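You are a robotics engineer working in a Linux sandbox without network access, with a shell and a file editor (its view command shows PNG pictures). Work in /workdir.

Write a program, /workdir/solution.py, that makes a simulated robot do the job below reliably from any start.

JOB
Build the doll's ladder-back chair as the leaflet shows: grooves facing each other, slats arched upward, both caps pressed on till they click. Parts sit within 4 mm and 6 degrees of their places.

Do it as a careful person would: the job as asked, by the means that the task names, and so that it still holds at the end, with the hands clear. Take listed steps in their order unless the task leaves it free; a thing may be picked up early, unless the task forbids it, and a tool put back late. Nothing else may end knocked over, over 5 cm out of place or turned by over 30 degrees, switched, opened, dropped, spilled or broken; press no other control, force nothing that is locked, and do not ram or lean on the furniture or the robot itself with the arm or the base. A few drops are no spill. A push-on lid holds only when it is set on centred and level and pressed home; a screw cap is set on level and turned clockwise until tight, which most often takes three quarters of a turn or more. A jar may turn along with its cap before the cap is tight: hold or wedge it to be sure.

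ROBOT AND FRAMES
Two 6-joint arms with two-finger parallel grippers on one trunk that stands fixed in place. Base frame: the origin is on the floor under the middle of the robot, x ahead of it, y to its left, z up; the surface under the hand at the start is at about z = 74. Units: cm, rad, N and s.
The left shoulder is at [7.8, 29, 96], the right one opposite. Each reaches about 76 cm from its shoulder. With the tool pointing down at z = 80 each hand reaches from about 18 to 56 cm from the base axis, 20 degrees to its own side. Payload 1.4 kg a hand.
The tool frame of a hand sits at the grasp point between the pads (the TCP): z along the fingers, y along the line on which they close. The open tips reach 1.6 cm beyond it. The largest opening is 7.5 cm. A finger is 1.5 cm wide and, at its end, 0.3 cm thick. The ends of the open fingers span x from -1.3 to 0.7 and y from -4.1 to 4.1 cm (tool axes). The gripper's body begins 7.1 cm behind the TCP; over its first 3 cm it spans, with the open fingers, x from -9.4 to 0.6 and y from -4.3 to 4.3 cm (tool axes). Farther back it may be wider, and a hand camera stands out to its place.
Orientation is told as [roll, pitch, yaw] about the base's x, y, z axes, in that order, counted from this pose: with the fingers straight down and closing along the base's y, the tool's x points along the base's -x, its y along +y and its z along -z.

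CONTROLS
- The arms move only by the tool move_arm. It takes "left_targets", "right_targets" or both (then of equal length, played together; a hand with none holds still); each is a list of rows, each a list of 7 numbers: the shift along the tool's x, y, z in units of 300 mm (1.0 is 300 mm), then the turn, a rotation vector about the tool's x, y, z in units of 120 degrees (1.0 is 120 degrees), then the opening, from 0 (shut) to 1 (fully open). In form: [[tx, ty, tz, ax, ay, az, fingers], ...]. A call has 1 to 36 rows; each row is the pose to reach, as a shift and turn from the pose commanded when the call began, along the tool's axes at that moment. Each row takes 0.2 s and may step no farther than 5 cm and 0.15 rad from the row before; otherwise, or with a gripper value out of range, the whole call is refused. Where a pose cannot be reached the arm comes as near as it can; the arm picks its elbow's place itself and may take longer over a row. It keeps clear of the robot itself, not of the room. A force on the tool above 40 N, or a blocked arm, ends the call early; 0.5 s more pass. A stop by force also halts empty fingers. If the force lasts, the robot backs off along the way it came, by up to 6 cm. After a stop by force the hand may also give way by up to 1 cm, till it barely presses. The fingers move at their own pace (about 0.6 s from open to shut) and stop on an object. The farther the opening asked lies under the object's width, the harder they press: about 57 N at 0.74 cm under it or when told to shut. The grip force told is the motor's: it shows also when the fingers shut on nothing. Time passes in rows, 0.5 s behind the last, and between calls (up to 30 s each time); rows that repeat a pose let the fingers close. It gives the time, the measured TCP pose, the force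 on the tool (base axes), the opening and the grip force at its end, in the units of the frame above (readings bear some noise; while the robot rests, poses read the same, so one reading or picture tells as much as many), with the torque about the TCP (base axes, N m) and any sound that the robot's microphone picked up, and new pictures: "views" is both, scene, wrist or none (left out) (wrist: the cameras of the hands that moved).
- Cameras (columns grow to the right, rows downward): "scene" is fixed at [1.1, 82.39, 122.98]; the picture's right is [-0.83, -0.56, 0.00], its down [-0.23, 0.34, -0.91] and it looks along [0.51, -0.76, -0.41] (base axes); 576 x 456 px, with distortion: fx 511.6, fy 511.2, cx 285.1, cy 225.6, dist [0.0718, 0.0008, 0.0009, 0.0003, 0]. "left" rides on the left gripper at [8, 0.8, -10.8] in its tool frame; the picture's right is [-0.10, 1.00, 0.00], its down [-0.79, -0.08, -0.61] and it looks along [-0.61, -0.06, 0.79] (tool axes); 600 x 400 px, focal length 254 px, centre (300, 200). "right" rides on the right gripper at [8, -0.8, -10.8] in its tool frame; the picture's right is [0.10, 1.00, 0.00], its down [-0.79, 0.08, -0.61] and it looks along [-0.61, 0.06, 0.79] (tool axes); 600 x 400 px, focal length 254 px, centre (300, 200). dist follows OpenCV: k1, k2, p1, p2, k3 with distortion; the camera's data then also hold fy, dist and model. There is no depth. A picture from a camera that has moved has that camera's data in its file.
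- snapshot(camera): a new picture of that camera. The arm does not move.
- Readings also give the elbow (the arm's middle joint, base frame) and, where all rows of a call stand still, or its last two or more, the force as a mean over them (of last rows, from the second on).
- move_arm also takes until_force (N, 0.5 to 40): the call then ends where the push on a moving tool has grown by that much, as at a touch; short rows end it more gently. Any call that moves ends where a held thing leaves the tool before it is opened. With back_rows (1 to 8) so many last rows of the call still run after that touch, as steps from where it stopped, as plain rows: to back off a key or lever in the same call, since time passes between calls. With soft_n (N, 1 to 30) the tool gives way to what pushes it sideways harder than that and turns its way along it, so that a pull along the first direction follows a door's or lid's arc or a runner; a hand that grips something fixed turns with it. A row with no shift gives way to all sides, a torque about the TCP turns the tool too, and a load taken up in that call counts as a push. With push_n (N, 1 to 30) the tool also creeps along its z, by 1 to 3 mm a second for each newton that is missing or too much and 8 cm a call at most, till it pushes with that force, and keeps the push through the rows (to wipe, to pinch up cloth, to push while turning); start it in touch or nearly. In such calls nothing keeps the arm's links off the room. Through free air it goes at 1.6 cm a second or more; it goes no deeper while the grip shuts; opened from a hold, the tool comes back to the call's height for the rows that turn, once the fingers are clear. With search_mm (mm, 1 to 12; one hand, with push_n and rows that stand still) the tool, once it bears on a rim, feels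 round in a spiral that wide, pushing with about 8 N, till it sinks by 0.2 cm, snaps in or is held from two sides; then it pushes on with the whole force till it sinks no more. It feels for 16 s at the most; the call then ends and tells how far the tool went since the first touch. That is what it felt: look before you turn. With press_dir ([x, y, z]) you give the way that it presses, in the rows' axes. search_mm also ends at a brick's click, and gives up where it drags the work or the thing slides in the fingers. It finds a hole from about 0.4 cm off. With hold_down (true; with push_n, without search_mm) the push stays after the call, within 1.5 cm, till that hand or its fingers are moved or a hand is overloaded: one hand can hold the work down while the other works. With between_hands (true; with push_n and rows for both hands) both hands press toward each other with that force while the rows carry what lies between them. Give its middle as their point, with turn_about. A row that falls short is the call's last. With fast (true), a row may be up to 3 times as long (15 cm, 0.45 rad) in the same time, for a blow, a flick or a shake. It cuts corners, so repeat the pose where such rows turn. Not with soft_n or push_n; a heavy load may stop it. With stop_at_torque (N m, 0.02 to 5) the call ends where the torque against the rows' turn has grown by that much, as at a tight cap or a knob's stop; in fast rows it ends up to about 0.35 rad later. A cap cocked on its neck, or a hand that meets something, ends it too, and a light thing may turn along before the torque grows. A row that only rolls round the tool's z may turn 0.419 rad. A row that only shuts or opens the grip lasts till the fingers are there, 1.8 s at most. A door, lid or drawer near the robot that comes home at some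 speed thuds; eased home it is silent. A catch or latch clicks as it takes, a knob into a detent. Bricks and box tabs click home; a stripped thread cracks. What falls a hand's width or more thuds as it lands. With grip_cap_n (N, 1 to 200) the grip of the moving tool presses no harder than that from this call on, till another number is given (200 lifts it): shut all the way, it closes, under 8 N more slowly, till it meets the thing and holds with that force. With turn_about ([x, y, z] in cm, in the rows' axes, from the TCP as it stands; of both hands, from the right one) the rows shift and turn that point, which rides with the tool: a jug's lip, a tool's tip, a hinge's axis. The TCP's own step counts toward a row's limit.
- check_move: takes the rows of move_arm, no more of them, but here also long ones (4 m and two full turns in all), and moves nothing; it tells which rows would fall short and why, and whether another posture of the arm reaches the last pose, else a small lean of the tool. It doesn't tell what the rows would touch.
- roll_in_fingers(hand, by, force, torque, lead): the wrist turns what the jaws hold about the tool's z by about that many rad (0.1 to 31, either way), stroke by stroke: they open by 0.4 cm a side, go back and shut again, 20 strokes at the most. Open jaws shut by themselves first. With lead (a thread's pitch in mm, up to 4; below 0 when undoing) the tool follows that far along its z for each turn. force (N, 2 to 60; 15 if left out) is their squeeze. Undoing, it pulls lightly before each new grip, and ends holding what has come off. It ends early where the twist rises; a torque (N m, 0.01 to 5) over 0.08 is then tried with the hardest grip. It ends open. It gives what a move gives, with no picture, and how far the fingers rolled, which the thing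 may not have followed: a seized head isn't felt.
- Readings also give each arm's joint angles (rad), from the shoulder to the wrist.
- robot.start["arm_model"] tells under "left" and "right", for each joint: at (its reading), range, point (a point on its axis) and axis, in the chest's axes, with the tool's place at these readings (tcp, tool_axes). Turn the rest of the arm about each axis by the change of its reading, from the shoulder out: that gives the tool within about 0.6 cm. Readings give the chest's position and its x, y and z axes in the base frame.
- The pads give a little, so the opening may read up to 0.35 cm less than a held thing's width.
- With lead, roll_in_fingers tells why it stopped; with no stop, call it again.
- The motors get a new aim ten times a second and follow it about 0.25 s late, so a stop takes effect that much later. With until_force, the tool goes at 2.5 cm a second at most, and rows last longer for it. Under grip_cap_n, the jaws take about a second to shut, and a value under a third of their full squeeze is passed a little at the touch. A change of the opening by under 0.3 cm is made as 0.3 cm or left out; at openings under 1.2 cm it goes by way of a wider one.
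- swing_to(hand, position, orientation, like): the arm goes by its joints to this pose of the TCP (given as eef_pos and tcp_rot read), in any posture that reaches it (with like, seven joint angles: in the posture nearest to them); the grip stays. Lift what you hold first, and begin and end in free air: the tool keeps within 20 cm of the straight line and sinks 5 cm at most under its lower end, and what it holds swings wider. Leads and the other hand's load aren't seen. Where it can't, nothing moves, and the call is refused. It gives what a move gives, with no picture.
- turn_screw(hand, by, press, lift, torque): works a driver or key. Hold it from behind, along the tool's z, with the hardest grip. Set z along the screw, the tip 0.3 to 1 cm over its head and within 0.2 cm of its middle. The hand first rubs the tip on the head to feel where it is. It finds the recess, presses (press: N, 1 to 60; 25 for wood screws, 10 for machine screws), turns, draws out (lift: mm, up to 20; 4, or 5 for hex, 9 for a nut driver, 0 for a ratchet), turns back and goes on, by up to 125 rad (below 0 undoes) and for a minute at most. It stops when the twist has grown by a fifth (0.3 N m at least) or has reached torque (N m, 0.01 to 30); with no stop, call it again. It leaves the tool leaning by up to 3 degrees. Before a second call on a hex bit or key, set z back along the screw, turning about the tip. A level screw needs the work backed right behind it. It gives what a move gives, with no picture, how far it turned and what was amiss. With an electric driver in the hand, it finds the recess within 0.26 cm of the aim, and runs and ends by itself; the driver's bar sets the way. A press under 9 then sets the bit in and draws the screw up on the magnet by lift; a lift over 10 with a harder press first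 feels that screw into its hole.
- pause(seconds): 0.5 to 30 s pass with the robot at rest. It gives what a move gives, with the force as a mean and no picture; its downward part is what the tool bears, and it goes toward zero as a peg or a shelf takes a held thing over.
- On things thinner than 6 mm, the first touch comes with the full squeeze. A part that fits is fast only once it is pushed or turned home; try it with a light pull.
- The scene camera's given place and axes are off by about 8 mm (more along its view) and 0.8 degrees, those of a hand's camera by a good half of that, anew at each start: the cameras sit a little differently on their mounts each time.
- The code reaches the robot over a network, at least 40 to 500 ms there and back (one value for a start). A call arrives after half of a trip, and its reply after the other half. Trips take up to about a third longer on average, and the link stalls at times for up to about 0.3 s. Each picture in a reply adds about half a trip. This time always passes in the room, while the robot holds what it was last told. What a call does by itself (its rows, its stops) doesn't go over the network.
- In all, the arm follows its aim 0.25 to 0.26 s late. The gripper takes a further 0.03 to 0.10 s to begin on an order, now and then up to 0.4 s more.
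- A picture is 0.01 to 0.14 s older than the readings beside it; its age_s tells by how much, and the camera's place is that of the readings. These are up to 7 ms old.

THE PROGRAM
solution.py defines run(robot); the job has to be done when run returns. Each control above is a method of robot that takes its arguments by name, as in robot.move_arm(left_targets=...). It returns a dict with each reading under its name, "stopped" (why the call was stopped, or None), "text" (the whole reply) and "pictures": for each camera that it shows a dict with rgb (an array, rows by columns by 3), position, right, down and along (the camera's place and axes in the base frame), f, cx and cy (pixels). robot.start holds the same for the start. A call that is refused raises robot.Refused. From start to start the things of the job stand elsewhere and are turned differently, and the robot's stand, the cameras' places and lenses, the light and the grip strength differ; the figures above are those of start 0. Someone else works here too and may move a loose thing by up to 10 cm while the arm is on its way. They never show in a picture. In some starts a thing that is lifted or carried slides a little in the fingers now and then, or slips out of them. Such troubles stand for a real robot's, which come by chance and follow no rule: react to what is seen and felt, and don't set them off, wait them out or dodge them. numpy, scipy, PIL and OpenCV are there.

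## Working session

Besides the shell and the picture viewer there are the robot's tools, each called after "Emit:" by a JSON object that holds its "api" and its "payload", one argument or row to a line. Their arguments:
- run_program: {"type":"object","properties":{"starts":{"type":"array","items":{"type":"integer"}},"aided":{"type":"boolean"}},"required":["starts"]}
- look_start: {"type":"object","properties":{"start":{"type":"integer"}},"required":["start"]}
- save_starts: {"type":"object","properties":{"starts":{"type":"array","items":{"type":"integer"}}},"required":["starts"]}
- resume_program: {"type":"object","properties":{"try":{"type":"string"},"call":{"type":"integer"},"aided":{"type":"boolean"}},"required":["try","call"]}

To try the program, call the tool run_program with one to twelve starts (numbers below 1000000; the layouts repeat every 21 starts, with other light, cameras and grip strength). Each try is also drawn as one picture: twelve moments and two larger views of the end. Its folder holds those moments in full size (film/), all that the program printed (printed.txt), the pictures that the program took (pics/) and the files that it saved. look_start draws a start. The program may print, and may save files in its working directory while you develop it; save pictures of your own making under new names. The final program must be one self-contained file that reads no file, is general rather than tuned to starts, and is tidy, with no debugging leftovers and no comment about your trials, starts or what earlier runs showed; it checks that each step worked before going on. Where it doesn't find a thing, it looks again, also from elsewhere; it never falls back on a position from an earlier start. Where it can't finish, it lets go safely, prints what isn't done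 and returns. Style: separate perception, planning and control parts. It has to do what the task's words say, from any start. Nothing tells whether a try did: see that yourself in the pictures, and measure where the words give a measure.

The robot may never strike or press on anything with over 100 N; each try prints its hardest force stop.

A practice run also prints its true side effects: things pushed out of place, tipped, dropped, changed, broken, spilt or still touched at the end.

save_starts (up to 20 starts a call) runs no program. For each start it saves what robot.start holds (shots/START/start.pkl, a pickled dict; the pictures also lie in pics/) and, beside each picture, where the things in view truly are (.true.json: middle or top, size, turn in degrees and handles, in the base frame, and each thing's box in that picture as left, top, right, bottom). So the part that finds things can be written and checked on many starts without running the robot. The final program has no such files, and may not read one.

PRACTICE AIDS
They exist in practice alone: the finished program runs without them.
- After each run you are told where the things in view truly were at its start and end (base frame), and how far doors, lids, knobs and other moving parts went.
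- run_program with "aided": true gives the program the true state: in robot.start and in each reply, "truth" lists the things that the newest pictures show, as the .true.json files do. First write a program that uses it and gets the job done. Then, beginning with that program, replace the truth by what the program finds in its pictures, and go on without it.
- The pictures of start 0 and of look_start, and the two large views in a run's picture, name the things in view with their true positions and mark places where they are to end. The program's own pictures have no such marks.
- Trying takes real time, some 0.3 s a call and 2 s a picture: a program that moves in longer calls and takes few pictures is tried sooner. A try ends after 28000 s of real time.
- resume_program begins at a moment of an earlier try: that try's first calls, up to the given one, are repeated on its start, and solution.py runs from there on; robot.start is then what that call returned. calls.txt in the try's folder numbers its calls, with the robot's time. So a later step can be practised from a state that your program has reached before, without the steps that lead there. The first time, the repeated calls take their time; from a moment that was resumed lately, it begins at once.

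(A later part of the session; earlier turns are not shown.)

```bash
cd /workdir; cat src/p5_handling.py src/p6_job.py
```

```text
class Handler:
    """What the two arms can do together: look for things, take them, pass them on and put them in."""

    def __init__(self, robot):
        self.scene = Scene(robot.start)
        self.planner = Planner(self.scene)
        self.arms = {side: Arm(robot, side, self.planner) for side in SIDES}
        self.frame = self.scene.frame

    def other(self, arm):
        return self.arms[other_side(arm.side)]

    # ---- Looking

    def look(self, arms=None, things=None):
        """Takes pictures and updates the scene. Returns the things that are not where they were thought to be."""
        for arm in arms or self.arms.values():
            if arm.side not in self.scene.views:
                arm.snapshot()
        astray = self.scene.track(things or self.scene.known())
        if astray: DBG('astray', [t.kind for t in astray], *self.scene.report)  #DEV
        return astray

    def observe(self, arm, touched=0.0):
        """Looks at the part in a hand and at the chair with both cameras; a touch may have shifted them."""
        scene = self.scene
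        scene.loosen(self.frame, touched * spread(0, 0, 0.04, 0.6, 0.6))
        scene.loosen(arm.hand.tcp, touched * loose(0.1, 0.5))
        for thing in [self.frame, arm.load] + scene.fitted(scene.posts):
            scene.jolt(thing, touched)
        return self.look(things=scene.family(self.frame) + [arm.load]) & {self.frame, arm.load}

    def verify(self, arm, touched=0.0):
        for thing in self.observe(arm, touched):
            raise Trouble(f'the {thing.kind} is not where it was')

    def gauge(self, arm):
        arm.snapshot()
        self.scene.gauge(arm.load)

    def search(self, wanted, goals, least):
        """Takes each hand to a goal and looks from there for the wanted things. Tells whether all are known then."""
        scene = self.scene
        for arm in self.arms.values():
            self.reach(arm, goals(arm), 0.0)
        for thing in self.look() & set(wanted + scene.setting):
            if not thing.held:
                scene.forget(thing)
        for thing in wanted:
            if not thing.known and thing.parent is None and (scene.boards[0].known or thing is scene.boards[0]):
                demand = min(least, scene.SURE_MATCH) if thing in scene.setting + [self.frame] else least
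                found = scene.find(thing, 14, scene.CLEAR_MATCH) or scene.find(thing, np.inf, demand)
                DBG('find', thing.kind, found, thing.centre, heading(thing.world[:3, 0]), tilt(thing.world))
        return all(thing.known for thing in wanted)

    def survey(self, wanted):
        """Looks over the table, from more places and with less demand if need be, till the wanted things are found."""
        planner = self.planner

        def close_by(arm):
            missed = next(thing for thing in wanted if not thing.known)
            if arm.load or not self.frame.known or missed.centre[2] < TABLE_Z:
                return planner.lookout(arm.side)
            goal = planner.viewpoint(arm.side, np.r_[missed.centre[:2], TABLE_Z + 1.5] + circle(4, 0, 6), 55)
            return raised(goal, max(0, TABLE_Z + 9 + missed.shape.radius - goal[2, 3]))

        lookouts = [lambda arm, number=number: planner.lookout(arm.side, number) for number in range(4)]
        for least, goals in itertools.product((0.57, 0.48), lookouts[:1] + [close_by] + lookouts[1:]):
            if self.search(wanted, goals, least):
                return

    def watch(self, worker, points, elevation):
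        """Brings the idle hand's camera to where it sees the points from the side."""
        arm = self.other(worker)
        across = heading(np.mean(points, 0) - worker.hand.camera.position)
        arm.travel(self.planner.viewpoint(arm.side, points, elevation, across), 0.0)

    # ---- Taking and putting down

    def cramped(self, arm):
        return self.planner.clearance(arm.side, arm.tcp, self.planner.obstacles(arm.side, False), loaded=True) < 3.0

    def lift_clear(self, arm):
        for _ in range(4):
            if self.cramped(arm):
                arm.glide(raised(arm.tcp, 4), 1.0)

    def rest(self, arm, lookout=0):
        goal = self.planner.lookout(arm.side, lookout)
        if gap(arm.tcp, goal)[0] > 4:
            arm.travel(goal)

    def reach(self, arm, goal, opening=None):
        """Takes a hand to a goal; the other one steps back first if it is in the way."""
        planner = self.planner
        for lookout in (0, 1):
            rooms = [planner.clearance(arm.side, T, planner.obstacles(arm.side, both), opening, True)
                     for T in (goal, between(arm.tcp, goal, 0.5)) for both in (True, False)]
            if all(shared >= min(alone, planner.ROOM_TO_PASS) for shared, alone in (rooms[:2], rooms[2:])):
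                if way := planner.path(arm.side, goal, opening):
                    return arm.follow(way, opening)
            self.rest(self.other(arm), lookout)
        return arm.travel(goal, opening)

    def approach(self, arm, part, grasp, lengthwise=False):
        """Steers a hand by sight to just short of a grasp, from above or along its fingers.

        Tells whether it got there; it doesn't where the part is found to lie so that a new plan is needed.
        """
        scene, T = self.scene, grasp.lean @ grasp.T
        up = -(part.world @ T)[:3, 2] if lengthwise else Z

        def short_by(distance):
            return shift(*distance * up) @ part.world @ T

        rise = 4.5 if lengthwise else part.vertices[:, 2].max() + 3.2 - short_by(0)[2, 3]
        if part.held:
            arm.travel(short_by(rise + 1), grasp.opening)
        else:
            self.reach(arm, short_by(rise + 1), grasp.opening)
            scene.jolt(part.lineage[-1])
        arm.settle(short_by(rise), up=up)
        for attempt in range(5):
            if part in self.look([arm]) or (attempt == 0 and scene.lies_otherwise(part)):
                if part.held or not scene.find(part, 12, scene.SURE_MATCH + 0.04):
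                    scene.distrust(part)
                    raise Trouble(f'the {part.kind} is not where it was')
                DBG('found otherwise', part.kind, part.centre, tilt(part.world))
                return False
            miss = np.abs(to_twist(inverse(short_by(0.4)) @ arm.tcp)[:3])
            DBG('approach', part.kind, tw(inverse(short_by(0.4)) @ arm.tcp), *scene.report)
            if self.planner.slack(arm.side, short_by(0)) < -0.05 or (arm.aside(short_by(0), up) > 2.5 and not lengthwise):
                DBG('replan', float(self.planner.slack(arm.side, short_by(0))), float(arm.aside(short_by(0), up)))
                return False
            if (miss < (0.22, 0.12, 0.22)).all():
                break
            arm.settle(short_by(0.4), 0.7, up)
        return miss.max() < 0.9

    def pick(self, arm, part, grasp, lift=0.0):
        """Takes a part from where it rests, or out of the other hand. It is left there if a new plan is needed."""
        scene = self.scene
        if not self.approach(arm, part, grasp, part.held):
            if part.held:
                raise Trouble(f'the {arm.side} hand does not get at the {part.kind}')
            self.lift_clear(arm)
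            return
        goal = part.world @ grasp.lean @ grasp.T
        tip = apply(goal, 1.6 * Z)
        arm.glide(raised(goal, -0.25 * (tip[2] < scene.ground(tip) + 0.25)), 0.2)
        off = to_twist(inverse(goal) @ arm.tcp) * (1, 0, 1, 0, 1, 0)
        if not arm.grip(grasp.width):
            scene.distrust(part)
            raise Trouble(f'the fingers did not close on the {part.kind}')
        scene.hold(part, arm.hand, inverse(grasp.T @ from_twist(off)))
        if lift:
            arm.glide(raised(arm.tcp, lift + 1.3))

    def change_hold(self, giver, targets):
        """Passes a part to the other hand, or lays it down handily, as a step toward a hold that gets it to one of the targets."""
        part, taker = giver.load, self.other(giver)
        self.gauge(giver)
        plan = self.planner.relay(part, [(giver.side, giver.hold)], targets)
        if plan is None:
            self.lay_down(giver, targets)
            return
        meeting, grasp = plan[1]
        DBG('hand over', giver.side, meeting[:3, 3], self.planner.arms[giver.side].joints(meeting), tw(grasp.T))
        self.rest(taker)
        self.reach(giver, meeting)
        self.gauge(giver)
        taker.travel(part.world @ grasp.T @ shift(z=-5.5), grasp.opening)
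        try:
            self.pick(taker, part, grasp)
            giver.open(giver.hand.width + 1.0)
        finally:
            idle = giver if taker.load else taker
            idle.glide(idle.tcp @ shift(z=-5), 1.0)
        self.rest(giver)

    def place_chair(self, part):
        """Sets the chair where both arms can work on it, and out of the way of a part that is wanted."""
        scene, planner = self.scene, self.planner
        farthest, most_askew = (7, 20) if scene.fitted(scene.posts) else (4, 12)
        for _ in range(6):
            stands = self.frame.world
            askew = gap(stands, planner.stance(stands[:3, 3]))[1] > most_askew
            near = np.linalg.norm(stands[:3, 3] - planner.BEST_SITE) < farthest
            if near and not askew and (part.held or scene.fitted([part]) or planner.picks(part, all_grasps_for(part.kind))):
                return
            goal = planner.site(part)
            if gap(stands, goal)[0] < 1.5 and not askew:
                return
            self.shove(self.frame, grasps_for('frame'), goal)
        raise Trouble('the chair does not come to stand where it should')

    def take(self, part, places, lift):
        """Gets a part into a hand that can bring it to one of some places on the chair. Gives that arm and the place's number."""
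        planner = self.planner
        for _ in range(7):
            self.place_chair(part)
            targets = [self.frame.world @ place for place in places]
            arm = next((arm for arm in self.arms.values() if arm.load is part), None)
            if arm:
                number = planner.best_place(arm.side, arm.hold, targets, 0.5)[1]
                if number is not None and (held_from_above(part) or part.kind == 'cap'):
                    return arm, number
                self.change_hold(arm, targets)
            elif choice := planner.first_hold(part, targets):
                DBG(part.kind, choice[0], tw(choice[1].T), tilt(choice[1].lean))
                self.pick(self.arms[choice[0]], part, choice[1], lift)
            else:
                self.scene.distrust(part)
                raise Trouble(f'no hand can take the {part.kind} as it lies')
        raise Trouble(f'no hand gets a good hold of the {part.kind}')

    def let_go(self, arm, parent, T, doubt, room=2.0):
        part = arm.load
        self.scene.put(part, parent, T, doubt)
        arm.open(min(arm.hand.width + room, arm.WIDEST))

    def set_down(self, arm, place):
        """Lowers the thing in a hand to a place just under it, lets go and looks whether it stays there."""
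        thing, goal = arm.load, place @ inverse(arm.load.T)
        arm.settle(raised(goal, 0.8))
        arm.glide(raised(goal, -0.1), 0.25)
        self.let_go(arm, None, level_with(place, thing.world), spread())
        self.scene.jolt(thing, 1.5)
        arm.glide(raised(arm.tcp, 4), 1.0)
        if thing in self.look([arm]):
            raise Trouble(f'the {thing.kind} is not where it was put')

    def shove(self, thing, grasps, goal):
        """Carries a thing low over the table to a goal's spot, and turns it toward the goal."""
        side, grasp, angle = self.planner.shove(thing, grasps, goal)
        DBG('shove', side, grasp.T[:3, 3], angle, goal[:2, 3])
        arm, rest = self.arms[side], thing.world
        self.pick(arm, thing, grasp, 1.0)
        if not thing.held:
            return
        self.rest(self.other(arm))
        count = int(max(gap(rest, goal)[0] / 1.2, abs(angle) / 5)) + 2
        way = [slide(level_with(rest, thing.world), goal[:3, 3], angle, share) for share in np.linspace(0, 1, count)]
        arm.follow([raised(T, 1.8) @ inverse(thing.T) for T in way])
        self.set_down(arm, way[-1])

    def lay_down(self, arm, targets=()):
        """Leaves the part in a hand on a free bit of the table."""
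        place = self.planner.resting_place(arm.side, arm.load, targets)
        DBG('lay down', arm.side, place[:3, 3])
        self.reach(arm, raised(place @ arm.hold.T, 3))
        self.set_down(arm, place)

    # ---- Putting in

    def offer(self, arm, mating, elevation):
        """Carries a part to above its opening, high enough even if it slides in the fingers, and sets the other hand to watch."""
        self.rest(self.other(arm))
        for height in (2.5 + self.scene.overhang(mating.part), 3.5):
            self.gauge(arm)
            self.reach(arm, mating.tool(z=height))
        self.watch(arm, apply(mating.opening, corners((-0.5, 0.5), (-0.5, 0.5), (0.1, 1.5))), elevation)
        arm.settle(mating.tool(z=2.4))
        self.scene.jolt(mating.part, 3)
        self.scene.jolt(self.frame)
        self.look()
        DBG('offer', mating.offset, tw(mating.part.T), *self.scene.report)
        self.verify(arm)
        arm.settle(mating.tool(z=1.0), 0.6)
        self.verify(arm, 0.3)
        DBG('offer', mating.offset, *self.scene.report)

    def engage(self, arm, matings, wiggle=0.0, leeway=0.45):
        """Lowers a part till each of its points in turn has entered its opening, and tries anew where one lands on a rim.

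        It feels about by `wiggle` on the way down; a point that is more than `leeway` off has gone past its opening.
        """
        stood, aside = self.frame.world, np.zeros(2)
        for attempt in range(16):
            arm.settle(matings[0].tool(z=0.45), 0.35)
            self.verify(arm, 1.0 if attempt else 0.3)
            DBG('hover', matings[0].offset, tw(inverse(matings[0].tool()) @ arm.tcp)[3:], min(self.scene.report, key=lambda r: r[3:]))
            if gap(stood, self.frame.world)[0] > 2 or tilt(self.frame.world) > 4:
                raise Trouble('the chair has shifted')
            if np.abs(matings[0].offset[:2]).max() > 0.22:
                continue
            for mating, depth in zip(matings, (0.5 + 0.6 * wiggle, 0.7)):
                heights = np.arange(0.3, -depth, -0.035 if wiggle else -0.2)
                sway = aside + wiggle * np.sin(np.outer(np.arange(len(heights)), (1.1, 1.45)) + self.scene.random.uniform(0, 2 * np.pi, 2))
                arm.follow([mating.tool(x, y, z) for (x, y), z in zip(sway, heights)] + [mating.tool(*aside, -depth)])
                self.verify(arm, 1.0)
                if wiggle and mating.offset[2] > -0.2 and np.abs(mating.offset[:2]).max() < 0.08:
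                    DBG('shallow', mating.offset, arm.force)
                    arm.press(mating.opening[:3, 3], mating.tool(z=-depth), 2)
                    self.verify(arm, 1.0)
                DBG('DOWN', mating.offset, arm.force, min(self.scene.report, key=lambda r: r[3:]))
< truncated lines 299-314 >
... one part before it gives up

    def __init__(self, robot):
        super().__init__(robot)
        self.done, self.clicked = [], []

    def to_do(self):
        """The parts that are not yet done, in the leaflet's order; of like ones, any that is under way comes first."""
        scene = self.scene
        return [part for parts in (scene.posts, scene.slats, scene.caps, [scene.pad])
                for part in sorted(parts, key=lambda part: (not part.held, not scene.fitted([part]), part.parent is not None))
                if part not in self.done]

    def sits(self, part, near=0.3, square=4.0):
        """Whether a part is seen in its place, within a distance and an angle."""
        distance, angle = self.scene.misfit(part)
        DBG('sits', part.kind, distance, angle, part.kind == 'slat' and self.scene.bite(part), *self.scene.report)
        return distance < near and angle < square

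    def withdraw(self, arm, way):
        """Takes an opened hand away from the chair and looks how that stands."""
        scene = self.scene
        arm.glide(shift(*way) @ arm.tcp, 1.2)
        scene.put(self.frame, None, on_table(self.frame.world), flat(0.4, 3))
        for post in scene.fitted(scene.posts):
            scene.jolt(post)
        return self.look()

    def fit_post(self, post):
        inside, places = bool(self.scene.fitted([post])), [place for _, place in self.scene.places(post)]
        arm, number = self.take(post, places, 0.0 if inside else 3.0)
        place = places[number]
        mating = Mating(post, (0, 0, 0), pose(place[:3, :3], 0), self.frame, place[:3, 3] + TENON * Z)
        if not inside:
            self.offer(arm, mating, 35)
            self.engage(arm, [mating], 0.3)
        for force in (2, 5, 9, 14):
            arm.press(post.position, mating.tool(z=-TENON), force)
            self.observe(arm, 1.0)
            DBG('seat', mating.offset, arm.force)
            if mating.offset[2] < 0.12 - TENON:
                break
        arm.press(post.position, mating.tool(z=mating.offset[2]), 0)
        if mating.offset[2] > -TENON / 2:
            raise Trouble('the post jams in its socket')
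        self.let_go(arm, self.frame, place, spread(0.02, 0.02, 0.2, 0.7, 0.7, 1.5), 2.8)
        if post in self.withdraw(arm, 8.5 * Z) or not self.sits(post):
            raise Trouble('the post is not home in its socket')

    def face_chair(self):
        """Brings the right hand's camera square before the chair's back."""
        back = apply(self.frame.world, [apply(rung, (x, -1, 2)) for rung in RUNGS for x in (-2.5, 2.5)])
        self.reach(self.arms['right'], self.planner.viewpoint('right', back, 25, heading(self.frame.world[:3, 0])), 0.0)
        return back

    def surround_chair(self):
        """Brings both cameras to where they see the chair from two sides."""
        self.watch(self.arms['right'], self.face_chair(), 30)

    def locate(self, part, options):
        """Looks at which of some poses in the chair a part has come to rest. Tells whether that is its place."""
        scene = self.scene
        if self.frame in self.look(things=[thing for thing in scene.known() if thing is not part]):
            raise Trouble('the frame is not where it was')
        if scene.choose(part, options)[0] < scene.FAIR_MATCH:
            scene.forget(part)
            raise Trouble(f'the {part.kind} is not in the chair')
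        return self.sits(part, 0.25, 3.0) if part.kind == 'pad' else self.sits(part)

    def fit_slat(self, slat):
        scene = self.scene
        if not scene.fitted([slat]):
            self.thread_slat(slat)
        for _ in range(4):
            self.face_chair()
            down = self.locate(slat, scene.in_grooves(slat))
            if not scene.grooved(slat) and not scene.fitted(scene.caps) and self.planner.picks(slat, grasps_for('slat')):
                self.thread_slat(slat)
            elif down:
                return
            else:
                self.push_down(slat)
        raise Trouble('the slat sticks in the grooves')

    def thread_slat(self, slat):
        """Enters a slat's ends into the grooves, one after the other, slides it down and lets go."""
        scene, rung = self.scene, self.scene.places(slat)[0][1]
        arm, number = self.take(slat, [raised(GROOVES_TOP, 3.5) @ way for way in EITHER_WAY], 4.5 if scene.fitted([slat]) else 2.0)
        way = EITHER_WAY[number]
        ahead = int(np.sign((way @ inverse(slat.T))[0, 2]))
        matings = []
        for m in (ahead, -ahead):
            post, = (post for post in scene.posts if post.T[0, 3] * m > 0)
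            matings.append(Mating(slat, apply(way, m * SLAT_OUTER * X), turn(Y, 6 * ahead) @ way, post, (0.44, 0, POST_TOP)))
        sliding, aside = Mating(slat, (0, 0, 0), way, self.frame, GROOVES_TOP[:3, 3]), -0.12 * ahead
        self.offer(arm, matings[0], 25)
        for _ in range(5):
            self.engage(arm, matings, leeway=0.26)
            deepest = self.planner.deepest(arm.side, sliding.tool(), 1.0, GROOVES_TOP[2, 3] - rung[2, 3])
            # The posts give way to a slat that is led off the middle, so it is steered by sight, stage by stage.
            for depth in np.linspace(1.0, deepest, 3):
                arm.glide(sliding.tool(x=aside, z=-depth))
                self.observe(arm, 1.0)
                DBG('slid', depth, sliding.offset, scene.bite(slat), float(aside), arm.force)
                aside = np.clip(aside - 0.8 * sliding.offset[0], -0.5, 0.5)
            if scene.grooved(slat):
                self.let_go(arm, self.frame, rung @ way, spread(0.05, 0.05, 0.1, 0.7, 0.7, 0.7), 1.6)
                with scene.ignoring(slat):
                    self.withdraw(arm, (deepest + 1.5) * Z)
                return
            arm.glide(sliding.tool(z=2.0))
            self.verify(arm, 1.0)
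        raise Trouble('an end of the slat keeps missing its groove')

    def push_down(self, slat):
        """Sets the shut fingertips on a slat that sticks in the grooves and pushes it down."""
        place = self.scene.places(slat)[0][1]
        with self.scene.ignoring(slat):
            choice = self.planner.transfer(slat, pokes_at(slat_band(0)[1] * Z), [self.frame.world @ place])
        if choice is None:
            raise Trouble('no hand gets at the slat')
        arm, poke = self.arms[choice[0]], choice[1]
        DBG('poke', arm.side, tw(poke.T))
        if self.approach(arm, slat, poke):
            start, depth = slat.world @ poke.T, slat.T[2, 3] - place[2, 3] + 0.3
            arm.glide(raised(start, -depth), 0.3)
            arm.press(apply(arm.tcp, 1.6 * Z), raised(start, -depth), 2)
            self.scene.put(slat, self.frame, place, spread(0.1, 0.1, 0.2, 3, 2, 2))
            self.withdraw(arm, (depth + 3) * Z)

    def fit_cap(self, cap):
        inside, places = bool(self.scene.fitted([cap])), self.scene.places(cap)
        if inside and cap.parent in self.clicked:
            return
        arm, number = self.take(cap, [post.T @ place for post, place in places], 0.0 if inside else 2.0)
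        post, place = places[number]
        if not inside:
            mating = Mating(cap, (0, 0, 0), turn(Z, heading((post.T @ place)[:3, 0])), post, PIN_TOP * Z)
            self.offer(arm, mating, 15)
            self.engage(arm, [mating])
        try:
            self.press_cap(arm, post, self.scene.places(post)[0][1] @ place)
        finally:
            if arm.load:
                self.let_go(arm, post, place, spread(0.03, 0.03, 0.1, 1, 1))
        if cap in self.withdraw(arm, 4 * Z):
            raise Trouble('the cap is not on its pin')
        if post not in self.clicked:
            raise Trouble('the cap has yet to be pressed home')

    def press_cap(self, arm, post, home):
        """Presses the cap in hand straight down, ever harder till it clicks. One that is held from the side is only set on.

        Sounds are heard only during a call, so the push comes in strokes. A cap that bears the hardest one is home.
        """
        cap, arm.clicked = arm.load, False
        home = on_table(self.frame.world) @ home
        goal = home @ inverse(cap.T)
        for forces in ([4], [9], [18, 9], [23, 9], [28]) if held_from_above(cap) else ([1],):
            goal = shift(*apply(home, BALL_Z * Z) - apply(goal @ cap.T, BALL_Z * Z)) @ goal
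            arm.press(cap.position, goal, *forces)
            if arm.clicked:
                break
            self.verify(arm, 1.0)
            DBG('press', forces, cap.seen_from(post)[:3, 3], arm.force, tilt(cap.seen_from(post)), tilt(post.world), tilt(self.frame.world))
            if tilt(self.frame.world) > 3 or gap(cap.world, post.world @ ON_PIN)[0] > 0.7:
                raise Trouble('the cap does not go down straight')
        if arm.clicked or arm.force[2] > 24:
            self.clicked.append(post)
        arm.press(cap.position, goal, 0)

    def fit_pad(self, pad):
        if not self.scene.fitted([pad]):
            self.lay_in_pad(pad)
        for _ in range(4):
            self.surround_chair()
            if self.locate(pad, self.scene.in_seat()):
                return
            self.nudge_pad(pad)
        raise Trouble('the pad does not lie flat in the seat')

    def lay_in_pad(self, pad):
        """Sets the pad against the front of the recess, with the hand leaning away from the chair's back, and lets it sink in."""
        front, lean = (0, RECESS_Y[0] + 0.2, SEAT_Z), turn(X, 15)
        arm, number = self.take(pad, [shift(*front) @ lean @ shift(y=PAD_Y) @ way for way in EITHER_WAY], 2.0)
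        way = EITHER_WAY[number]
        mating = Mating(pad, apply(way, -PAD_Y * Y), lean @ way, self.frame, front)
        self.offer(arm, mating, 40)
        self.engage(arm, [mating], 0.2)
        arm.glide(mating.tool(y=-0.75, z=-0.35), 0.15)
        self.observe(arm, 1.0); DBG('pull', mating.offset, tilt(self.frame.world))  #DEV
        self.let_go(arm, self.frame, SEAT @ way, spread(0.05, 0.1, 0.2, 4, 1, 1), 0.8)
        self.withdraw(arm, -4 * arm.tcp[:3, 2])

    def nudge_pad(self, pad):
        """Pushes the pad, with one finger, off the rim on which it has caught."""
        underside = apply(inverse(SEAT) @ pad.seen_from(self.frame), corners((-PAD_X, PAD_X), (-PAD_Y, PAD_Y), [0]))
        outward = max((X, -X, Y, -Y), key=lambda way: np.sort(underside @ way)[2:].mean() - abs(way) @ (PAD_X, PAD_Y, 0))
        overlap = (underside @ outward).max() - abs(outward) @ (PAD_X, PAD_Y, 0)
        # Behind the pad, the hand only just spans the pad and the seat's front.
        run_up = overlap / 2 + 0.2 if outward is Y else overlap + 0.45
        beside = apply(SEAT, outward * (PAD_X + 0.8, PAD_Y, 0) + run_up * outward + 1.1 * Z)
        options = [(hook.cost + self.planner.best_place(side, hook._replace(T=raised(hook.T, 1.8)), [self.frame.world], 0.3)[0], side, hook)
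                   for side in SIDES for hook in hooks_at(beside)]
        cost, side, hook = min(options, key=lambda option: option[0])
        DBG('nudge', outward, float(overlap), float(cost), side, tw(hook.T))
        if cost == np.inf:
            raise Trouble('no hand gets at the pad')
        arm = self.arms[side]
        if self.approach(arm, self.frame, hook._replace(T=raised(hook.T, 1.8) @ shift(z=0.4)), True):
            stands = self.frame.world
            for step in (0 * Z, -(run_up + 0.7) * outward, 0.5 * outward, 0.3 * outward + Z):
                arm.glide(stands @ shift(*step) @ hook.T, 0.2)
            self.scene.put(pad, *self.scene.in_seat()[0])
            self.withdraw(arm, -5 * arm.tcp[:3, 2])

    def inspect(self):
        """Looks from two sides whether all that was put in is still in its place."""
        scene = self.scene
        for part in self.done:
            scene.loosen(part, loose(0.1, 1))
        self.surround_chair()
        if self.frame in self.look():
            raise Trouble('the frame is not where it was')
        DBG('inspect', [(part.kind[:2], int(100 * (scene.match(scene.views.values(), part) or 0))) for part in self.done])
        for part in self.done:
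            if (scene.match(scene.views.values(), part) or 1.0) < scene.SURE_MATCH - 0.02:
                scene.forget(part)
        gone = [part for part in self.done if not part.known or (part.kind != 'cap' and not self.sits(part, 0.4, 6.0))]
        scene.doubted -= set(self.done)
        self.done = [part for part in self.done if part not in gone]
        for part in gone:
            raise Trouble(f'the {part.kind} has left its place')

    def back_off(self, empty_hands):
        """Takes the hands to their resting places, the freer one first, and, if so told, lays down what they hold."""
        for arm in 2 * sorted(self.arms.values(), key=self.cramped):
            try:
                if arm.load is self.frame:
                    self.set_down(arm, on_table(self.frame.world))
                self.lift_clear(arm)
                self.rest(arm)
                arm.anchor()
                if arm.load and empty_hands:
                    self.lay_down(arm)
            except Trouble as trouble:
                DBG('TROUBLE in back_off', trouble)
                print(f'Setback: {trouble}.')

    def work(self):
        """Goes on from wherever the job stands till it is finished."""
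        scene = self.scene
        steps = {'post': self.fit_post, 'slat': self.fit_slat, 'cap': self.fit_cap, 'pad': self.fit_pad}
        self.survey(scene.setting + [self.frame] + self.to_do())
        scene.doubted |= set(self.done)
        while self.to_do():
            part = self.to_do()[0]
            if part in scene.doubted and part.parent is None:
                scene.forget(part)
                self.survey([self.frame, part])
            for thing in (self.frame, part):
                if not thing.known:
                    raise Trouble(f'the {thing.kind} is nowhere to be seen')
            if scene.doubted & set(self.done) and not part.held:
                self.inspect()
            steps[part.kind](part)
            self.done.append(part)
            scene.doubted.discard(part)
        self.inspect()

    def build(self):
        self.scene.calibrate()
        setbacks = []           # for each setback, how many parts were done by then
        while (stuck := setbacks.count(len(self.done))) < self.PATIENCE:
            try:
                self.planner.whim = 2.0 * max(0, stuck - 1)
                self.work()
                break
            except Trouble as trouble:
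                DBG('TROUBLE', trouble)
                print(f'Setback: {trouble}.')
                setbacks.append(len(self.done))
                self.back_off(setbacks.count(len(self.done)) in (self.PATIENCE // 2, self.PATIENCE))
        self.back_off(True)
        print('Not done: ' + ', '.join(part.kind for part in self.to_do()) + '.' if self.to_do() else 'The chair is built.')


def run(robot):
    Builder(robot).build()
```

```bash
cd /workdir; cat src/p2_perception.py; cat dev/ed.py dev/lib.py
```

```text
# =============================================================================
# Perception
# =============================================================================

def spread(x=0.0, y=0.0, z=0.0, roll=0.0, pitch=0.0, yaw=0.0):
    """Standard deviations of a pose."""
    return np.r_[x, y, z, np.radians([roll, pitch, yaw])] + 1e-4


def loose(distance, angle):
    return spread(distance, distance, distance, angle, angle, angle)


def flat(distance, angle):
    return spread(distance, distance, yaw=angle)


def read_pose(reply, side):
    rotation = Rotation.from_euler('xyz', reply[side + '_tcp_rot']).as_matrix()
    return pose(rotation, reply[side + '_eef_pos']) @ FINGERS_DOWN


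def camera_pose(picture):
    axes = np.array([picture['right'], picture['down'], picture['along']]).T
    return from_twist(to_twist(pose(axes, picture['position'])))


class Node:
    """A pose that rides on another node's, perhaps with a shape."""

    def __init__(self, kind, parent=None, T=np.eye(4), shape=None):
        self.kind, self.parent, self.T, self.shape = kind, parent, T, shape
        self.slot = None                # its six rows in the scene's covariance
        self.known = False              # whether its pose is believed at present
        self.freedom = np.eye(6)        # the twist that a change in each of its six unknowns gives it

    def nudge(self, change):
        self.T = self.T @ from_twist(change)

    @property
    def world(self):
        return self.T if self.parent is None else self.parent.world @ self.T

    @property
    def position(self):
        return self.world[:3, 3]

    @property
    def centre(self):
        return apply(self.world, self.shape.centre)

    @property
    def vertices(self):
        return apply(self.world, self.shape.vertices)

    @property
    def lineage(self):
        return [self] + (self.parent.lineage if self.parent else [])

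    @property
    def held(self):
        return any(node.kind == 'tool' for node in self.lineage)

    def seen_from(self, other):
        return inverse(other.world) @ self.world


class Misreading(Node):
    """The error that steady offsets of the joints put on a tool's pose as read.

    Straight ahead of the shoulder, with the fingers down, the tool's position reads true in spite of them.
    """

    DOUBT = np.radians([0.6, 0.3, 0.5, 2.4, 2.0, 2.4])
    STEP = 1e-4

    def __init__(self, read, arm):
        super().__init__('misreading', read)
        self.arm, self.offsets = arm, np.zeros(6)
        ahead = arm.joints(tool_pose(arm.base + (36, 0, -14), 0, 0))
        self.levers = np.array([(arm.tcp(ahead + step) - arm.tcp(ahead))[:3, 3] for step in self.STEP * np.eye(6)]) / self.STEP
        self.follow()

    def true_pose(self, joints, offsets):
        return shift(*-offsets @ self.levers) @ self.arm.tcp(joints + offsets)

    def nudge(self, change):
        self.offsets, joints = self.offsets + change, self.arm.joints(self.parent.T)
        self.T = inverse(self.arm.tcp(joints)) @ self.true_pose(joints, self.offsets)

    def follow(self):
        """Takes in that the arm has a new posture."""
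        joints = self.arm.joints(self.parent.T)
        poses = [self.true_pose(joints, self.offsets + step) for step in self.STEP * np.eye(7, 6)]
        self.freedom = np.array([to_twist(inverse(poses[6]) @ T) for T in poses[:6]]).T / self.STEP
        self.nudge(0.0)


class Hand:
    """A gripper: its pose as read, a steady and a drifting error on that, and its camera."""

    def __init__(self, start, side):
        self.arm = Kinematics(start, side)
        self.read = Node('reading', None, read_pose(start, side))
        self.error = Misreading(self.read, self.arm)
        self.tcp = Node('tool', self.error)
        self.mount = inverse(self.read.T) @ camera_pose(start['pictures'][side])
        self.camera = Node('camera', self.tcp, self.mount)
        self.fingers = [Node('finger', self.tcp, shape=finger_shape(m)) for m in (-1, 1)]
        self.palm = Node('palm', self.tcp, shape=palm_shape(self.mount))
        self.open_to(start[side + '_width'])

    def open_to(self, width):
        self.width = width
        for m, finger in zip((-1, 1), self.fingers):
            finger.T = shift(y=m * width / 2)

    def pose_at(self, joints):
        """Where the tool truly is when its joints read so."""
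        return self.error.true_pose(joints, self.error.offsets) @ self.tcp.T

    def joints_at(self, tcp):
        """What the joints read when the tool truly is at a pose, or at each of a stack of poses."""
        return self.arm.joints(shift(*self.error.offsets @ self.error.levers) @ tcp @ inverse(self.tcp.T)) - self.error.offsets


class View:
    """One picture of a hand's camera."""

    DIRECTIONS = 12

    def __init__(self, picture, camera):
        self.image = np.asarray(picture['rgb'], np.float32)
        self.camera, self.focal = camera, picture['f']
        self.middle = np.array([picture['cx'], picture['cy']]) - 0.5
        self.size = np.array(self.image.shape[1::-1])

    def project(self, points):
        """Pixels of the points, and which of them lie in the picture."""
        local = apply(inverse(self.camera.world), points)
        pixels = local[..., :2] / np.maximum(local[..., 2:], 0.1) * self.focal + self.middle
        return pixels, (local[..., 2] > 2) & ((pixels > 3) & (pixels < self.size - 4)).all(-1)

    def index(self, pixels):
        whole = np.clip(pixels + 0.5, 0, self.size - 1).astype(int)
        return whole[..., 1], whole[..., 0]

    @cached_property
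    def tints(self):
        """Maps in which the wooden parts, the boards and the pad stand out, whatever the light."""
        red, green, blue = np.log(cv2.GaussianBlur(self.image, (0, 0), 1.0) + 4).transpose(2, 0, 1)
        return {'wood': (red - green) / 0.2, 'board': (green - red) / 0.12, 'pad': (blue - green) / 0.18}

    @cached_property
    def edge_distance(self):
        """For each direction, how far each pixel is from an edge that runs that way."""
        image = cv2.GaussianBlur(np.log(self.image + 25), (0, 0), 0.8)
        slopes = [cv2.Sobel(image, -1, *order) / 8 for order in ((1, 0), (0, 1))]
        channel = (slopes[0] ** 2 + slopes[1] ** 2).argmax(2)[..., None]
        gx, gy = [np.take_along_axis(slope, channel, 2)[..., 0] for slope in slopes]
        edges = cv2.Canny((gx * 1e4).astype(np.int16), (gy * 1e4).astype(np.int16), 170, 340, L2gradient=True) > 0
        angle = np.arctan2(gy, gx)
        masks = [edges & (np.abs(np.sin(angle - k * np.pi / self.DIRECTIONS)) < 0.33) for k in range(self.DIRECTIONS)]
        return np.array([cv2.distanceTransform((~mask).astype(np.uint8), cv2.DIST_L2, 3) for mask in masks])

    def edges_across(self, pixels, normals, reach):
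        """Offsets and strengths of the edges met along each normal."""
        steps = np.arange(-reach - 1, reach + 1.01, 0.5)
        lanes = []
        for aside in (-1, 0, 1):
            starts = pixels + aside * normals[:, ::-1] * (1, -1)
            grid = (starts[:, None] + steps[:, None] * normals[:, None]).astype(np.float32)
            lanes.append(cv2.remap(self.image, grid, None, cv2.INTER_CUBIC, borderMode=cv2.BORDER_REPLICATE))
        profile = sum(lanes) / 3
        slope = np.linalg.norm(profile[:, 2:] - profile[:, :-2], axis=2)
        askew = np.linalg.norm(lanes[2] - lanes[0], axis=2)[:, 2:-2] / 2
        before, here, after = slope[:, :-2], slope[:, 1:-1], slope[:, 2:]
        offsets = steps[2:-2] + 0.25 * np.clip((after - before) / np.maximum(2 * here - before - after, 1e-6), -1, 1)
        contrast = (here / (np.linalg.norm(profile[:, 2:-2], axis=2) + 30)) ** 2
        is_edge = (here > before) & (here >= after) & (askew < 0.55 * here)
        return offsets, np.where(is_edge, contrast / (contrast + 0.08 ** 2), 0)


class Trace:
    """The visible part of a thing's outline, where it is expected in a view."""

    def __init__(self, view, thing, blockers):
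        self.view, self.thing = view, thing
        world, eye = thing.world, view.camera.position
        local, steps, edge = thing.shape.outline(apply(inverse(world), eye))
        points = apply(world, local)
        pixels, shown = view.project(points)
        along = view.project(apply(world, local + steps))[0] - pixels
        length = np.linalg.norm(along, axis=1)
        keep = np.flatnonzero(shown & (length > 0.05))
        keep = keep[~hidden(eye, points[keep], blockers)]
        self.points, self.pixels, self.edge = points[keep], pixels[keep], edge[keep]
        self.normals = along[keep, ::-1] * (-1, 1) / length[keep, None]
        self.weights = np.minimum(length[keep] / 2, 1)
        # Errors along one edge are alike, so a long edge counts for less than its length.
        self.votes = self.weights / (1 + np.bincount(self.edge, self.weights)[self.edge] / 15)
        angles = np.arctan2(self.normals[:, 1], self.normals[:, 0])
        self.directions = np.round(angles / np.pi * View.DIRECTIONS).astype(int) % View.DIRECTIONS

    def jacobian(self, toward, size):
        """How far the pixels move along `toward` for a change in each pose of the scene."""
        camera = self.view.camera.world
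        local = apply(inverse(camera), self.points)
        toward = np.broadcast_to(toward, self.pixels.shape)
        pull = np.c_[toward, -(toward * local[:, :2]).sum(1) / local[:, 2]] * self.view.focal / local[:, 2:]
        pull = pull @ camera[:3, :3].T
        J = np.zeros((len(pull), size))
        for sign, nodes in ((1, self.thing.lineage), (-1, self.view.camera.lineage)):
            for node in nodes:
                if node.slot is not None:
                    W = node.world
                    J[:, node.slot] += sign * np.c_[pull @ W[:3, :3], np.cross(self.points - W[:3, 3], pull) @ W[:3, :3]] @ node.freedom
        return J

    def confirmed(self):
        """How much of the outline has an edge of the picture on it."""
        if not len(self.pixels):
            return 0.0
        offsets, strengths = self.view.edges_across(self.pixels, self.normals, 2)
        return nearest_edges(offsets, strengths, 0.0, 0.7)[1] @ self.weights


def hidden(eye, points, blockers):
    result = np.zeros(len(points), bool)
    rays = points - eye
    rays /= np.linalg.norm(rays, axis=1, keepdims=True)
    for node in blockers:
        near = np.linalg.norm(np.cross(rays, node.centre - eye), axis=1) < node.shape.radius + 0.3
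        near = np.flatnonzero(near & ~result)
        if len(near):
            to_local = inverse(node.world)
            grow = 0.15 if node.kind in ('finger', 'palm') else -0.02
            result[near] = node.shape.hides(apply(to_local, eye), apply(to_local, points[near]), grow)
    return result


def nearest_edges(offsets, strengths, expected, blur):
    """The offset of the edge near each expected one, and how sure it is that there is one."""
    votes = strengths * np.exp(-0.5 * ((offsets - np.reshape(expected, (-1, 1))) / blur) ** 2)
    total = votes.sum(1)
    return (votes * offsets).sum(1) / (total + 1e-9), total / (total + 0.15)


class Tracker:
    """A Kalman filter over the poses of hands, cameras and things, fed by edges in pictures."""

    DRIFT = loose(0.28, 0.6)
    FAIR_MATCH, SURE_MATCH, CLEAR_MATCH = 0.33, 0.5, 0.62
    ENOUGH_OUTLINE, TELLING_EVIDENCE = 12.0, 6.0

    def __init__(self, start):
        self.nodes, self.things = [], []
        self.doubted = set()    # things that some picture did not bear out
        self.covariance = np.zeros((0, 0))
        self.random = np.random.default_rng(0)
        self.hands = {side: Hand(start, side) for side in SIDES}
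        self.views = {side: View(start['pictures'][side], self.hands[side].camera) for side in SIDES}
        for hand in self.hands.values():
            self.add(hand.error, hand.error.DOUBT)
            self.add(hand.tcp, self.DRIFT)
            self.add(hand.camera, loose(0.35, 0.3))

    def add(self, node, doubt):
        node.slot = slice(6 * len(self.nodes), 6 * len(self.nodes) + 6)
        self.nodes.append(node)
        self.covariance = np.pad(self.covariance, (0, 6))
        self.loosen(node, doubt)
        return node

    def put(self, node, parent, T, doubt, frame=None):
        """Gives a node a new pose and forgets what was known of the old one."""
        node.parent, node.T, node.known = parent, T, True
        self.covariance[node.slot, :] = self.covariance[:, node.slot] = 0
        self.loosen(node, doubt, frame)

    def loosen(self, node, doubt, frame=None):
        """Allows that a node has moved, along and about the axes of `frame` (its own if none)."""
        F = np.eye(4) if frame is None else inverse(node.world) @ frame
        A = np.kron(np.eye(2), F[:3, :3])
        A[:3, 3:] = np.cross(F[:3, 3], F[:3, :3].T).T
        self.covariance[node.slot, node.slot] += A * doubt ** 2 @ A.T

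    @staticmethod
    def play(thing):
        """How a held thing can shift in the fingers; where they press on two flat faces, only along these."""
        flat_on = thing.kind in ('post', 'pad') or (thing.kind == 'slat' and abs(thing.T[1, 1]) > 0.9)
        return spread(x=0.15, z=0.15, pitch=2.5) if flat_on else spread(0.15, 0.05, 0.15, 0.7, 2.5, 0.7)

    def hold(self, thing, hand, T):
        """Notes that a hand has taken a thing."""
        self.put(thing, hand.tcp, T, loose(0.012, 0.15), hand.tcp.world)
        self.jolt(thing, 2)

    def jolt(self, thing, hard=1.0):
        """Allows that a thing has moved in the ways that its hold leaves open."""
        if thing.parent is None:
            self.loosen(thing, hard * flat(0.3, 2.5), shift(*thing.centre))
        elif thing.parent.kind == 'tool':
            self.loosen(thing, hard * self.play(thing) / 2, thing.parent.world)
        else:
            self.loosen(thing, min(hard, 1.0) * loose(0.02, 0.6))

    def save(self):
        return self.covariance.copy(), [vars(node).copy() for node in self.nodes]

    def restore(self, saved):
        self.covariance = saved[0].copy()
        for node, state in zip(self.nodes, saved[1]):
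            vars(node).update(state)

    def follow(self, reply, moved):
        """Takes in the readings after a hand has moved; older pictures no longer hold."""
        self.views = {}
        for side, hand in self.hands.items():
            now = read_pose(reply, side)
            distance, angle = gap(hand.read.T, now)
            kept = np.exp(-(0.2 * (side == moved) + distance + angle / 3) / 15)
            hand.read.T, hand.tcp.T = now, from_twist(kept * to_twist(hand.tcp.T))
            hand.error.follow()
            self.covariance[hand.tcp.slot, :] *= kept
            self.covariance[:, hand.tcp.slot] *= kept
            self.loosen(hand.tcp, self.DRIFT * np.sqrt(1 - kept ** 2))
            hand.open_to(reply[side + '_width'])

    def see(self, side, picture):
        self.views[side] = View(picture, self.hands[side].camera)

    def blockers(self):
        grippers = [node for hand in self.hands.values() for node in hand.fingers + [hand.palm]]
        return grippers + [thing for thing in self.things if thing.known]

    def traces(self, views, things, blockers=None):
        blockers = self.blockers() if blockers is None else blockers
        traces = [Trace(view, thing, blockers) for view in views for thing in things]
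        return [trace for trace in traces if len(trace.points)]

    def match(self, views, thing):
        """The share of a thing's outline that the views confirm; None if too little of it shows."""
        traces = self.traces(views, [thing])
        length = sum(trace.weights.sum() for trace in traces)
        return sum(trace.confirmed() for trace in traces) / length if length > self.ENOUGH_OUTLINE else None

    def evidence(self, views, things):
        """Grows with the outline that the views confirm and shrinks with the outline that they don't."""
        return sum(trace.confirmed() - 0.4 * trace.weights.sum() for trace in self.traces(views, things))

    def _root(self):
        values, vectors = np.linalg.eigh(self.covariance)
        return vectors * np.sqrt(np.maximum(values, 0))

    def _nudge(self, change):
        for node in self.nodes:
            node.nudge(change[node.slot])

    def _search(self, traces, root):
        """Tries many likely changes and returns the one that lays the outlines best on edges."""
        weights = np.concatenate([trace.votes for trace in traces])
        chosen = np.sort(self.random.choice(len(weights), 260, p=weights / weights.sum()))
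        moves = np.stack([np.vstack([t.jacobian(axis, len(root)) for t in traces])[chosen] @ root for axis in np.eye(2)], 1)
        squares, modes = np.linalg.eigh(np.tensordot(moves, moves, ((0, 1), (0, 1))) / len(chosen))
        modes, sizes = modes.T[squares > 0.36], np.sqrt(squares[squares > 0.36])
        if not len(sizes):
            return np.zeros(len(root))
        moves = (moves @ modes.T).reshape(-1, len(sizes)).T
        pixels = np.vstack([trace.pixels for trace in traces])[chosen]
        directions = np.concatenate([trace.directions for trace in traces])[chosen]
        views = list(dict.fromkeys(trace.view for trace in traces))
        which = np.concatenate([np.full(len(t.points), views.index(t.view)) for t in traces])[chosen]
        maps = np.array([view.edge_distance for view in views])
        trials = self.random.normal(size=(3000, len(sizes))) * self.random.uniform(0.3, 1.3, (3000, 1))
        for blur in np.geomspace(np.clip(sizes.max() / 2, 1.5, 6), 1.2, 8 if sizes.max() > 3 else 4):
            rows, columns = views[0].index(pixels + (trials @ moves).reshape(len(trials), -1, 2))
            scores = (1 / (1 + (maps[which, directions, rows, columns] / blur) ** 2)).mean(1)
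            best = trials[np.argsort(0.003 * (trials ** 2).sum(1) - scores)[:80]]
            scatter = self.random.normal(size=(12 * len(best), len(sizes))) / np.hypot(2 * sizes / blur, 2)
            trials = np.vstack([best, np.repeat(best, 12, 0) + scatter])
        return best[0] @ modes

    def fit(self, views, things, blockers=None):
        """Updates all poses from the outlines of these things in these views."""
        traces, root = self.traces(views, things, blockers), self._root()
        if sum(trace.weights.sum() for trace in traces) < self.ENOUGH_OUTLINE:
            return
        change = self._search(traces, root)
        self._nudge(root @ change)
        information = prior = np.eye(len(root))
        for blur in (1.6, 1.0, 0.7):
            traces = self.traces(views, things, blockers)
            if not traces:
                break
            J = np.vstack([trace.jacobian(trace.normals, len(root)) for trace in traces]) @ root
            found = [t.view.edges_across(t.pixels, t.normals, np.ceil(3 * blur)) for t in traces]
            offsets, strengths = (np.vstack(part) for part in zip(*found))
            weights = np.concatenate([trace.votes for trace in traces])
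            step = np.zeros(len(root))
            for _ in range(6):
                misses, sure = nearest_edges(offsets, strengths, J @ step, blur)
                weighted = J.T * (weights * sure / (1.3 * blur) ** 2)
                information = prior + weighted @ J
                step = np.linalg.solve(information, weighted @ misses - change)
            change += step
            self._nudge(root @ step)
        self.covariance = root @ np.linalg.solve(information, root.T)

    def _attempt(self, view, group, surprise, earlier):
        """Fits a group, allowing for so much unforeseen motion. Gives the matches of those things that show."""
        if all(view is not other for other, _ in earlier):
            self.loosen(view.camera.parent, surprise / 2 * self.DRIFT)
        for thing in {node for member in group for node in member.lineage if node.shape}:
            self.jolt(thing, surprise)
        self.fit([view], group)
        matches = {thing: self.match([view], thing) for thing in group}
        return {thing: match for thing, match in matches.items() if match is not None}

    def _confirm(self, view, group, earlier):
        """Fits those things of a group that a view bears out, and gives the matches of all that show.

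        Unforeseen motion is believed only if it also agrees with the views and groups that were fitted earlier.
        """
        def evidence():
            return sum(self.evidence([where], what) for where, what in earlier + [(view, group)])

        before = self.save()
        matches, best = self._attempt(view, group, 0, earlier), self.save()
        for surprise in (3, 6):
            worst = min(matches.values(), default=1.0)
            if worst < self.SURE_MATCH:
                needed = evidence() + self.TELLING_EVIDENCE
                self.restore(before)
                wider = self._attempt(view, group, surprise, earlier)
                if min(wider.values(), default=0.0) > max(self.SURE_MATCH, worst + 0.1) and evidence() > needed:
                    DBG('surprise', surprise, [(t.kind[:2], int(100 * matches.get(t, 0)), int(100 * m)) for t, m in wider.items()])
                    matches, best = wider, self.save()
                self.restore(best)
        self.report += [thing.kind[:2] + (view is self.views.get('left') and 'L' or 'R') + '%02d' % (100 * m) for thing, m in matches.items()]  #DEV
        rest = [thing for thing in group if matches.get(thing, 1.0) >= self.FAIR_MATCH]
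        if len(rest) < len(group):
            self.restore(before)
            matches.update(self._confirm(view, rest, earlier) if rest else {})
        return matches

    def track(self, things):
        """Fits the things in the current views, the clearest first. Returns those that are not where they should be."""
        groups, matches, earlier = {}, {}, []
        for trace in self.traces(self.views.values(), things):
            groups.setdefault((trace.view, trace.thing.lineage[-1]), {})[trace.thing] = trace.weights.sum()
        self.report = []  #DEV
        for (view, _), group in sorted(groups.items(), key=lambda item: -sum(item[1].values())):
            for thing, match in self._confirm(view, list(group), earlier).items():
                matches.setdefault(thing, []).append(match)
                earlier += [(view, [thing])] * int(match > self.SURE_MATCH)
        astray = {thing for thing, found in matches.items()
                  if max(found) < self.SURE_MATCH and min(found) + max(found) < self.FAIR_MATCH + self.SURE_MATCH}
        self.doubted |= astray
        return astray

    def calibrate(self):
        """Finds how each camera sits on its hand, from the fingers in its picture."""
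        for side, view in self.views.items():
            self.fit([view], self.hands[side].fingers, blockers=[])
def sub(path, old, new, count=1):
    path='/workdir/src/'+path if '/' not in path else path
    s=open(path).read(); assert s.count(old)>=1, (path, old[:60]); assert count!=1 or s.count(old)==1,(path,'multi',old[:60]); open(path,'w').write(s.replace(old,new))
def block(path, start, end, new):
    path='/workdir/src/'+path if '/' not in path else path
    s=open(path).read(); assert s.count(start)==1,(path,start,s.count(start)); a=s.index(start); b=s.index(end,a+1) if end else len(s); open(path,'w').write(s[:a]+new+s[b:])
import warnings; warnings.simplefilter("ignore")
import pickle, glob, json, time, sys, os
for f in sorted(glob.glob('/workdir/src/p*.py')): exec(compile(open(f).read(),f,'exec'))
np.set_printoptions(precision=2,suppress=True,linewidth=200)
def overlay(sc,view,things=None,s=2,crop=None,blockers=None,label=''):
    im=cv2.resize(view.image[...,::-1].clip(0,255).astype(np.uint8),None,fx=s,fy=s,interpolation=cv2.INTER_CUBIC)
    for t in sc.traces([view],[t for t in sc.things if t.known] if things is None else things,blockers):
        for u in (t.pixels+.5)*s-.5: im[int(round(u[1])),int(round(u[0]))]=(0,255,0)
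    if crop is not None:
        u=(view.project(np.asarray(crop[0],float))[0]*s); r=int(crop[1]*s)
        im=cv2.getRectSubPix(im,(2*r+1,2*r+1),(float(int(np.clip(u[0],r,im.shape[1]-r-1))),float(int(np.clip(u[1],r,im.shape[0]-r-1)))))
    im=np.ascontiguousarray(im[::-1,::-1])
    if label: cv2.putText(im,label,(3,14),0,.5,(255,255,0),1)
    return im
def sheet(path,ims,cols):
    ims=list(ims); h=max(i.shape[0] for i in ims); w=max(i.shape[1] for i in ims)
    ims=[cv2.copyMakeBorder(i,0,h-i.shape[0],0,w-i.shape[1],0) for i in ims]
    while len(ims)%cols: ims.append(ims[0]*0)
    cv2.imwrite(path,np.vstack([np.hstack(ims[i:i+cols]) for i in range(0,len(ims),cols)]))
def tw(T):
    t=to_twist(T); t[3:]=np.degrees(t[3:]); return t
_src=open('/workdir/dev/wrap.py').read()
exec(_src[_src.index('def dump_state'):_src.index('class Rec')])
def DBG(*a): print(*[round(x,2) if isinstance(x,float) else x for x in a])
class Dummy:
    def __init__(s,start): s.start=start
def load(run): return pickle.load(open(glob.glob(f'/workdir/runs/{run}/log.pkl')[0],'rb'))
def at(log,i,views=True,state=None):
    """the builder as it was after call i, with the pictures that were current then"""
    b=Builder(Dummy(log[0]['r'])); load_state(b,log[i if state is None else state]['state'])
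    while views and log[i]['name']=='snapshot':
        for h,p in log[i]['r']['pictures'].items():
            if h not in b.scene.views: b.scene.see(h,p)
        i-=1
    return b
```

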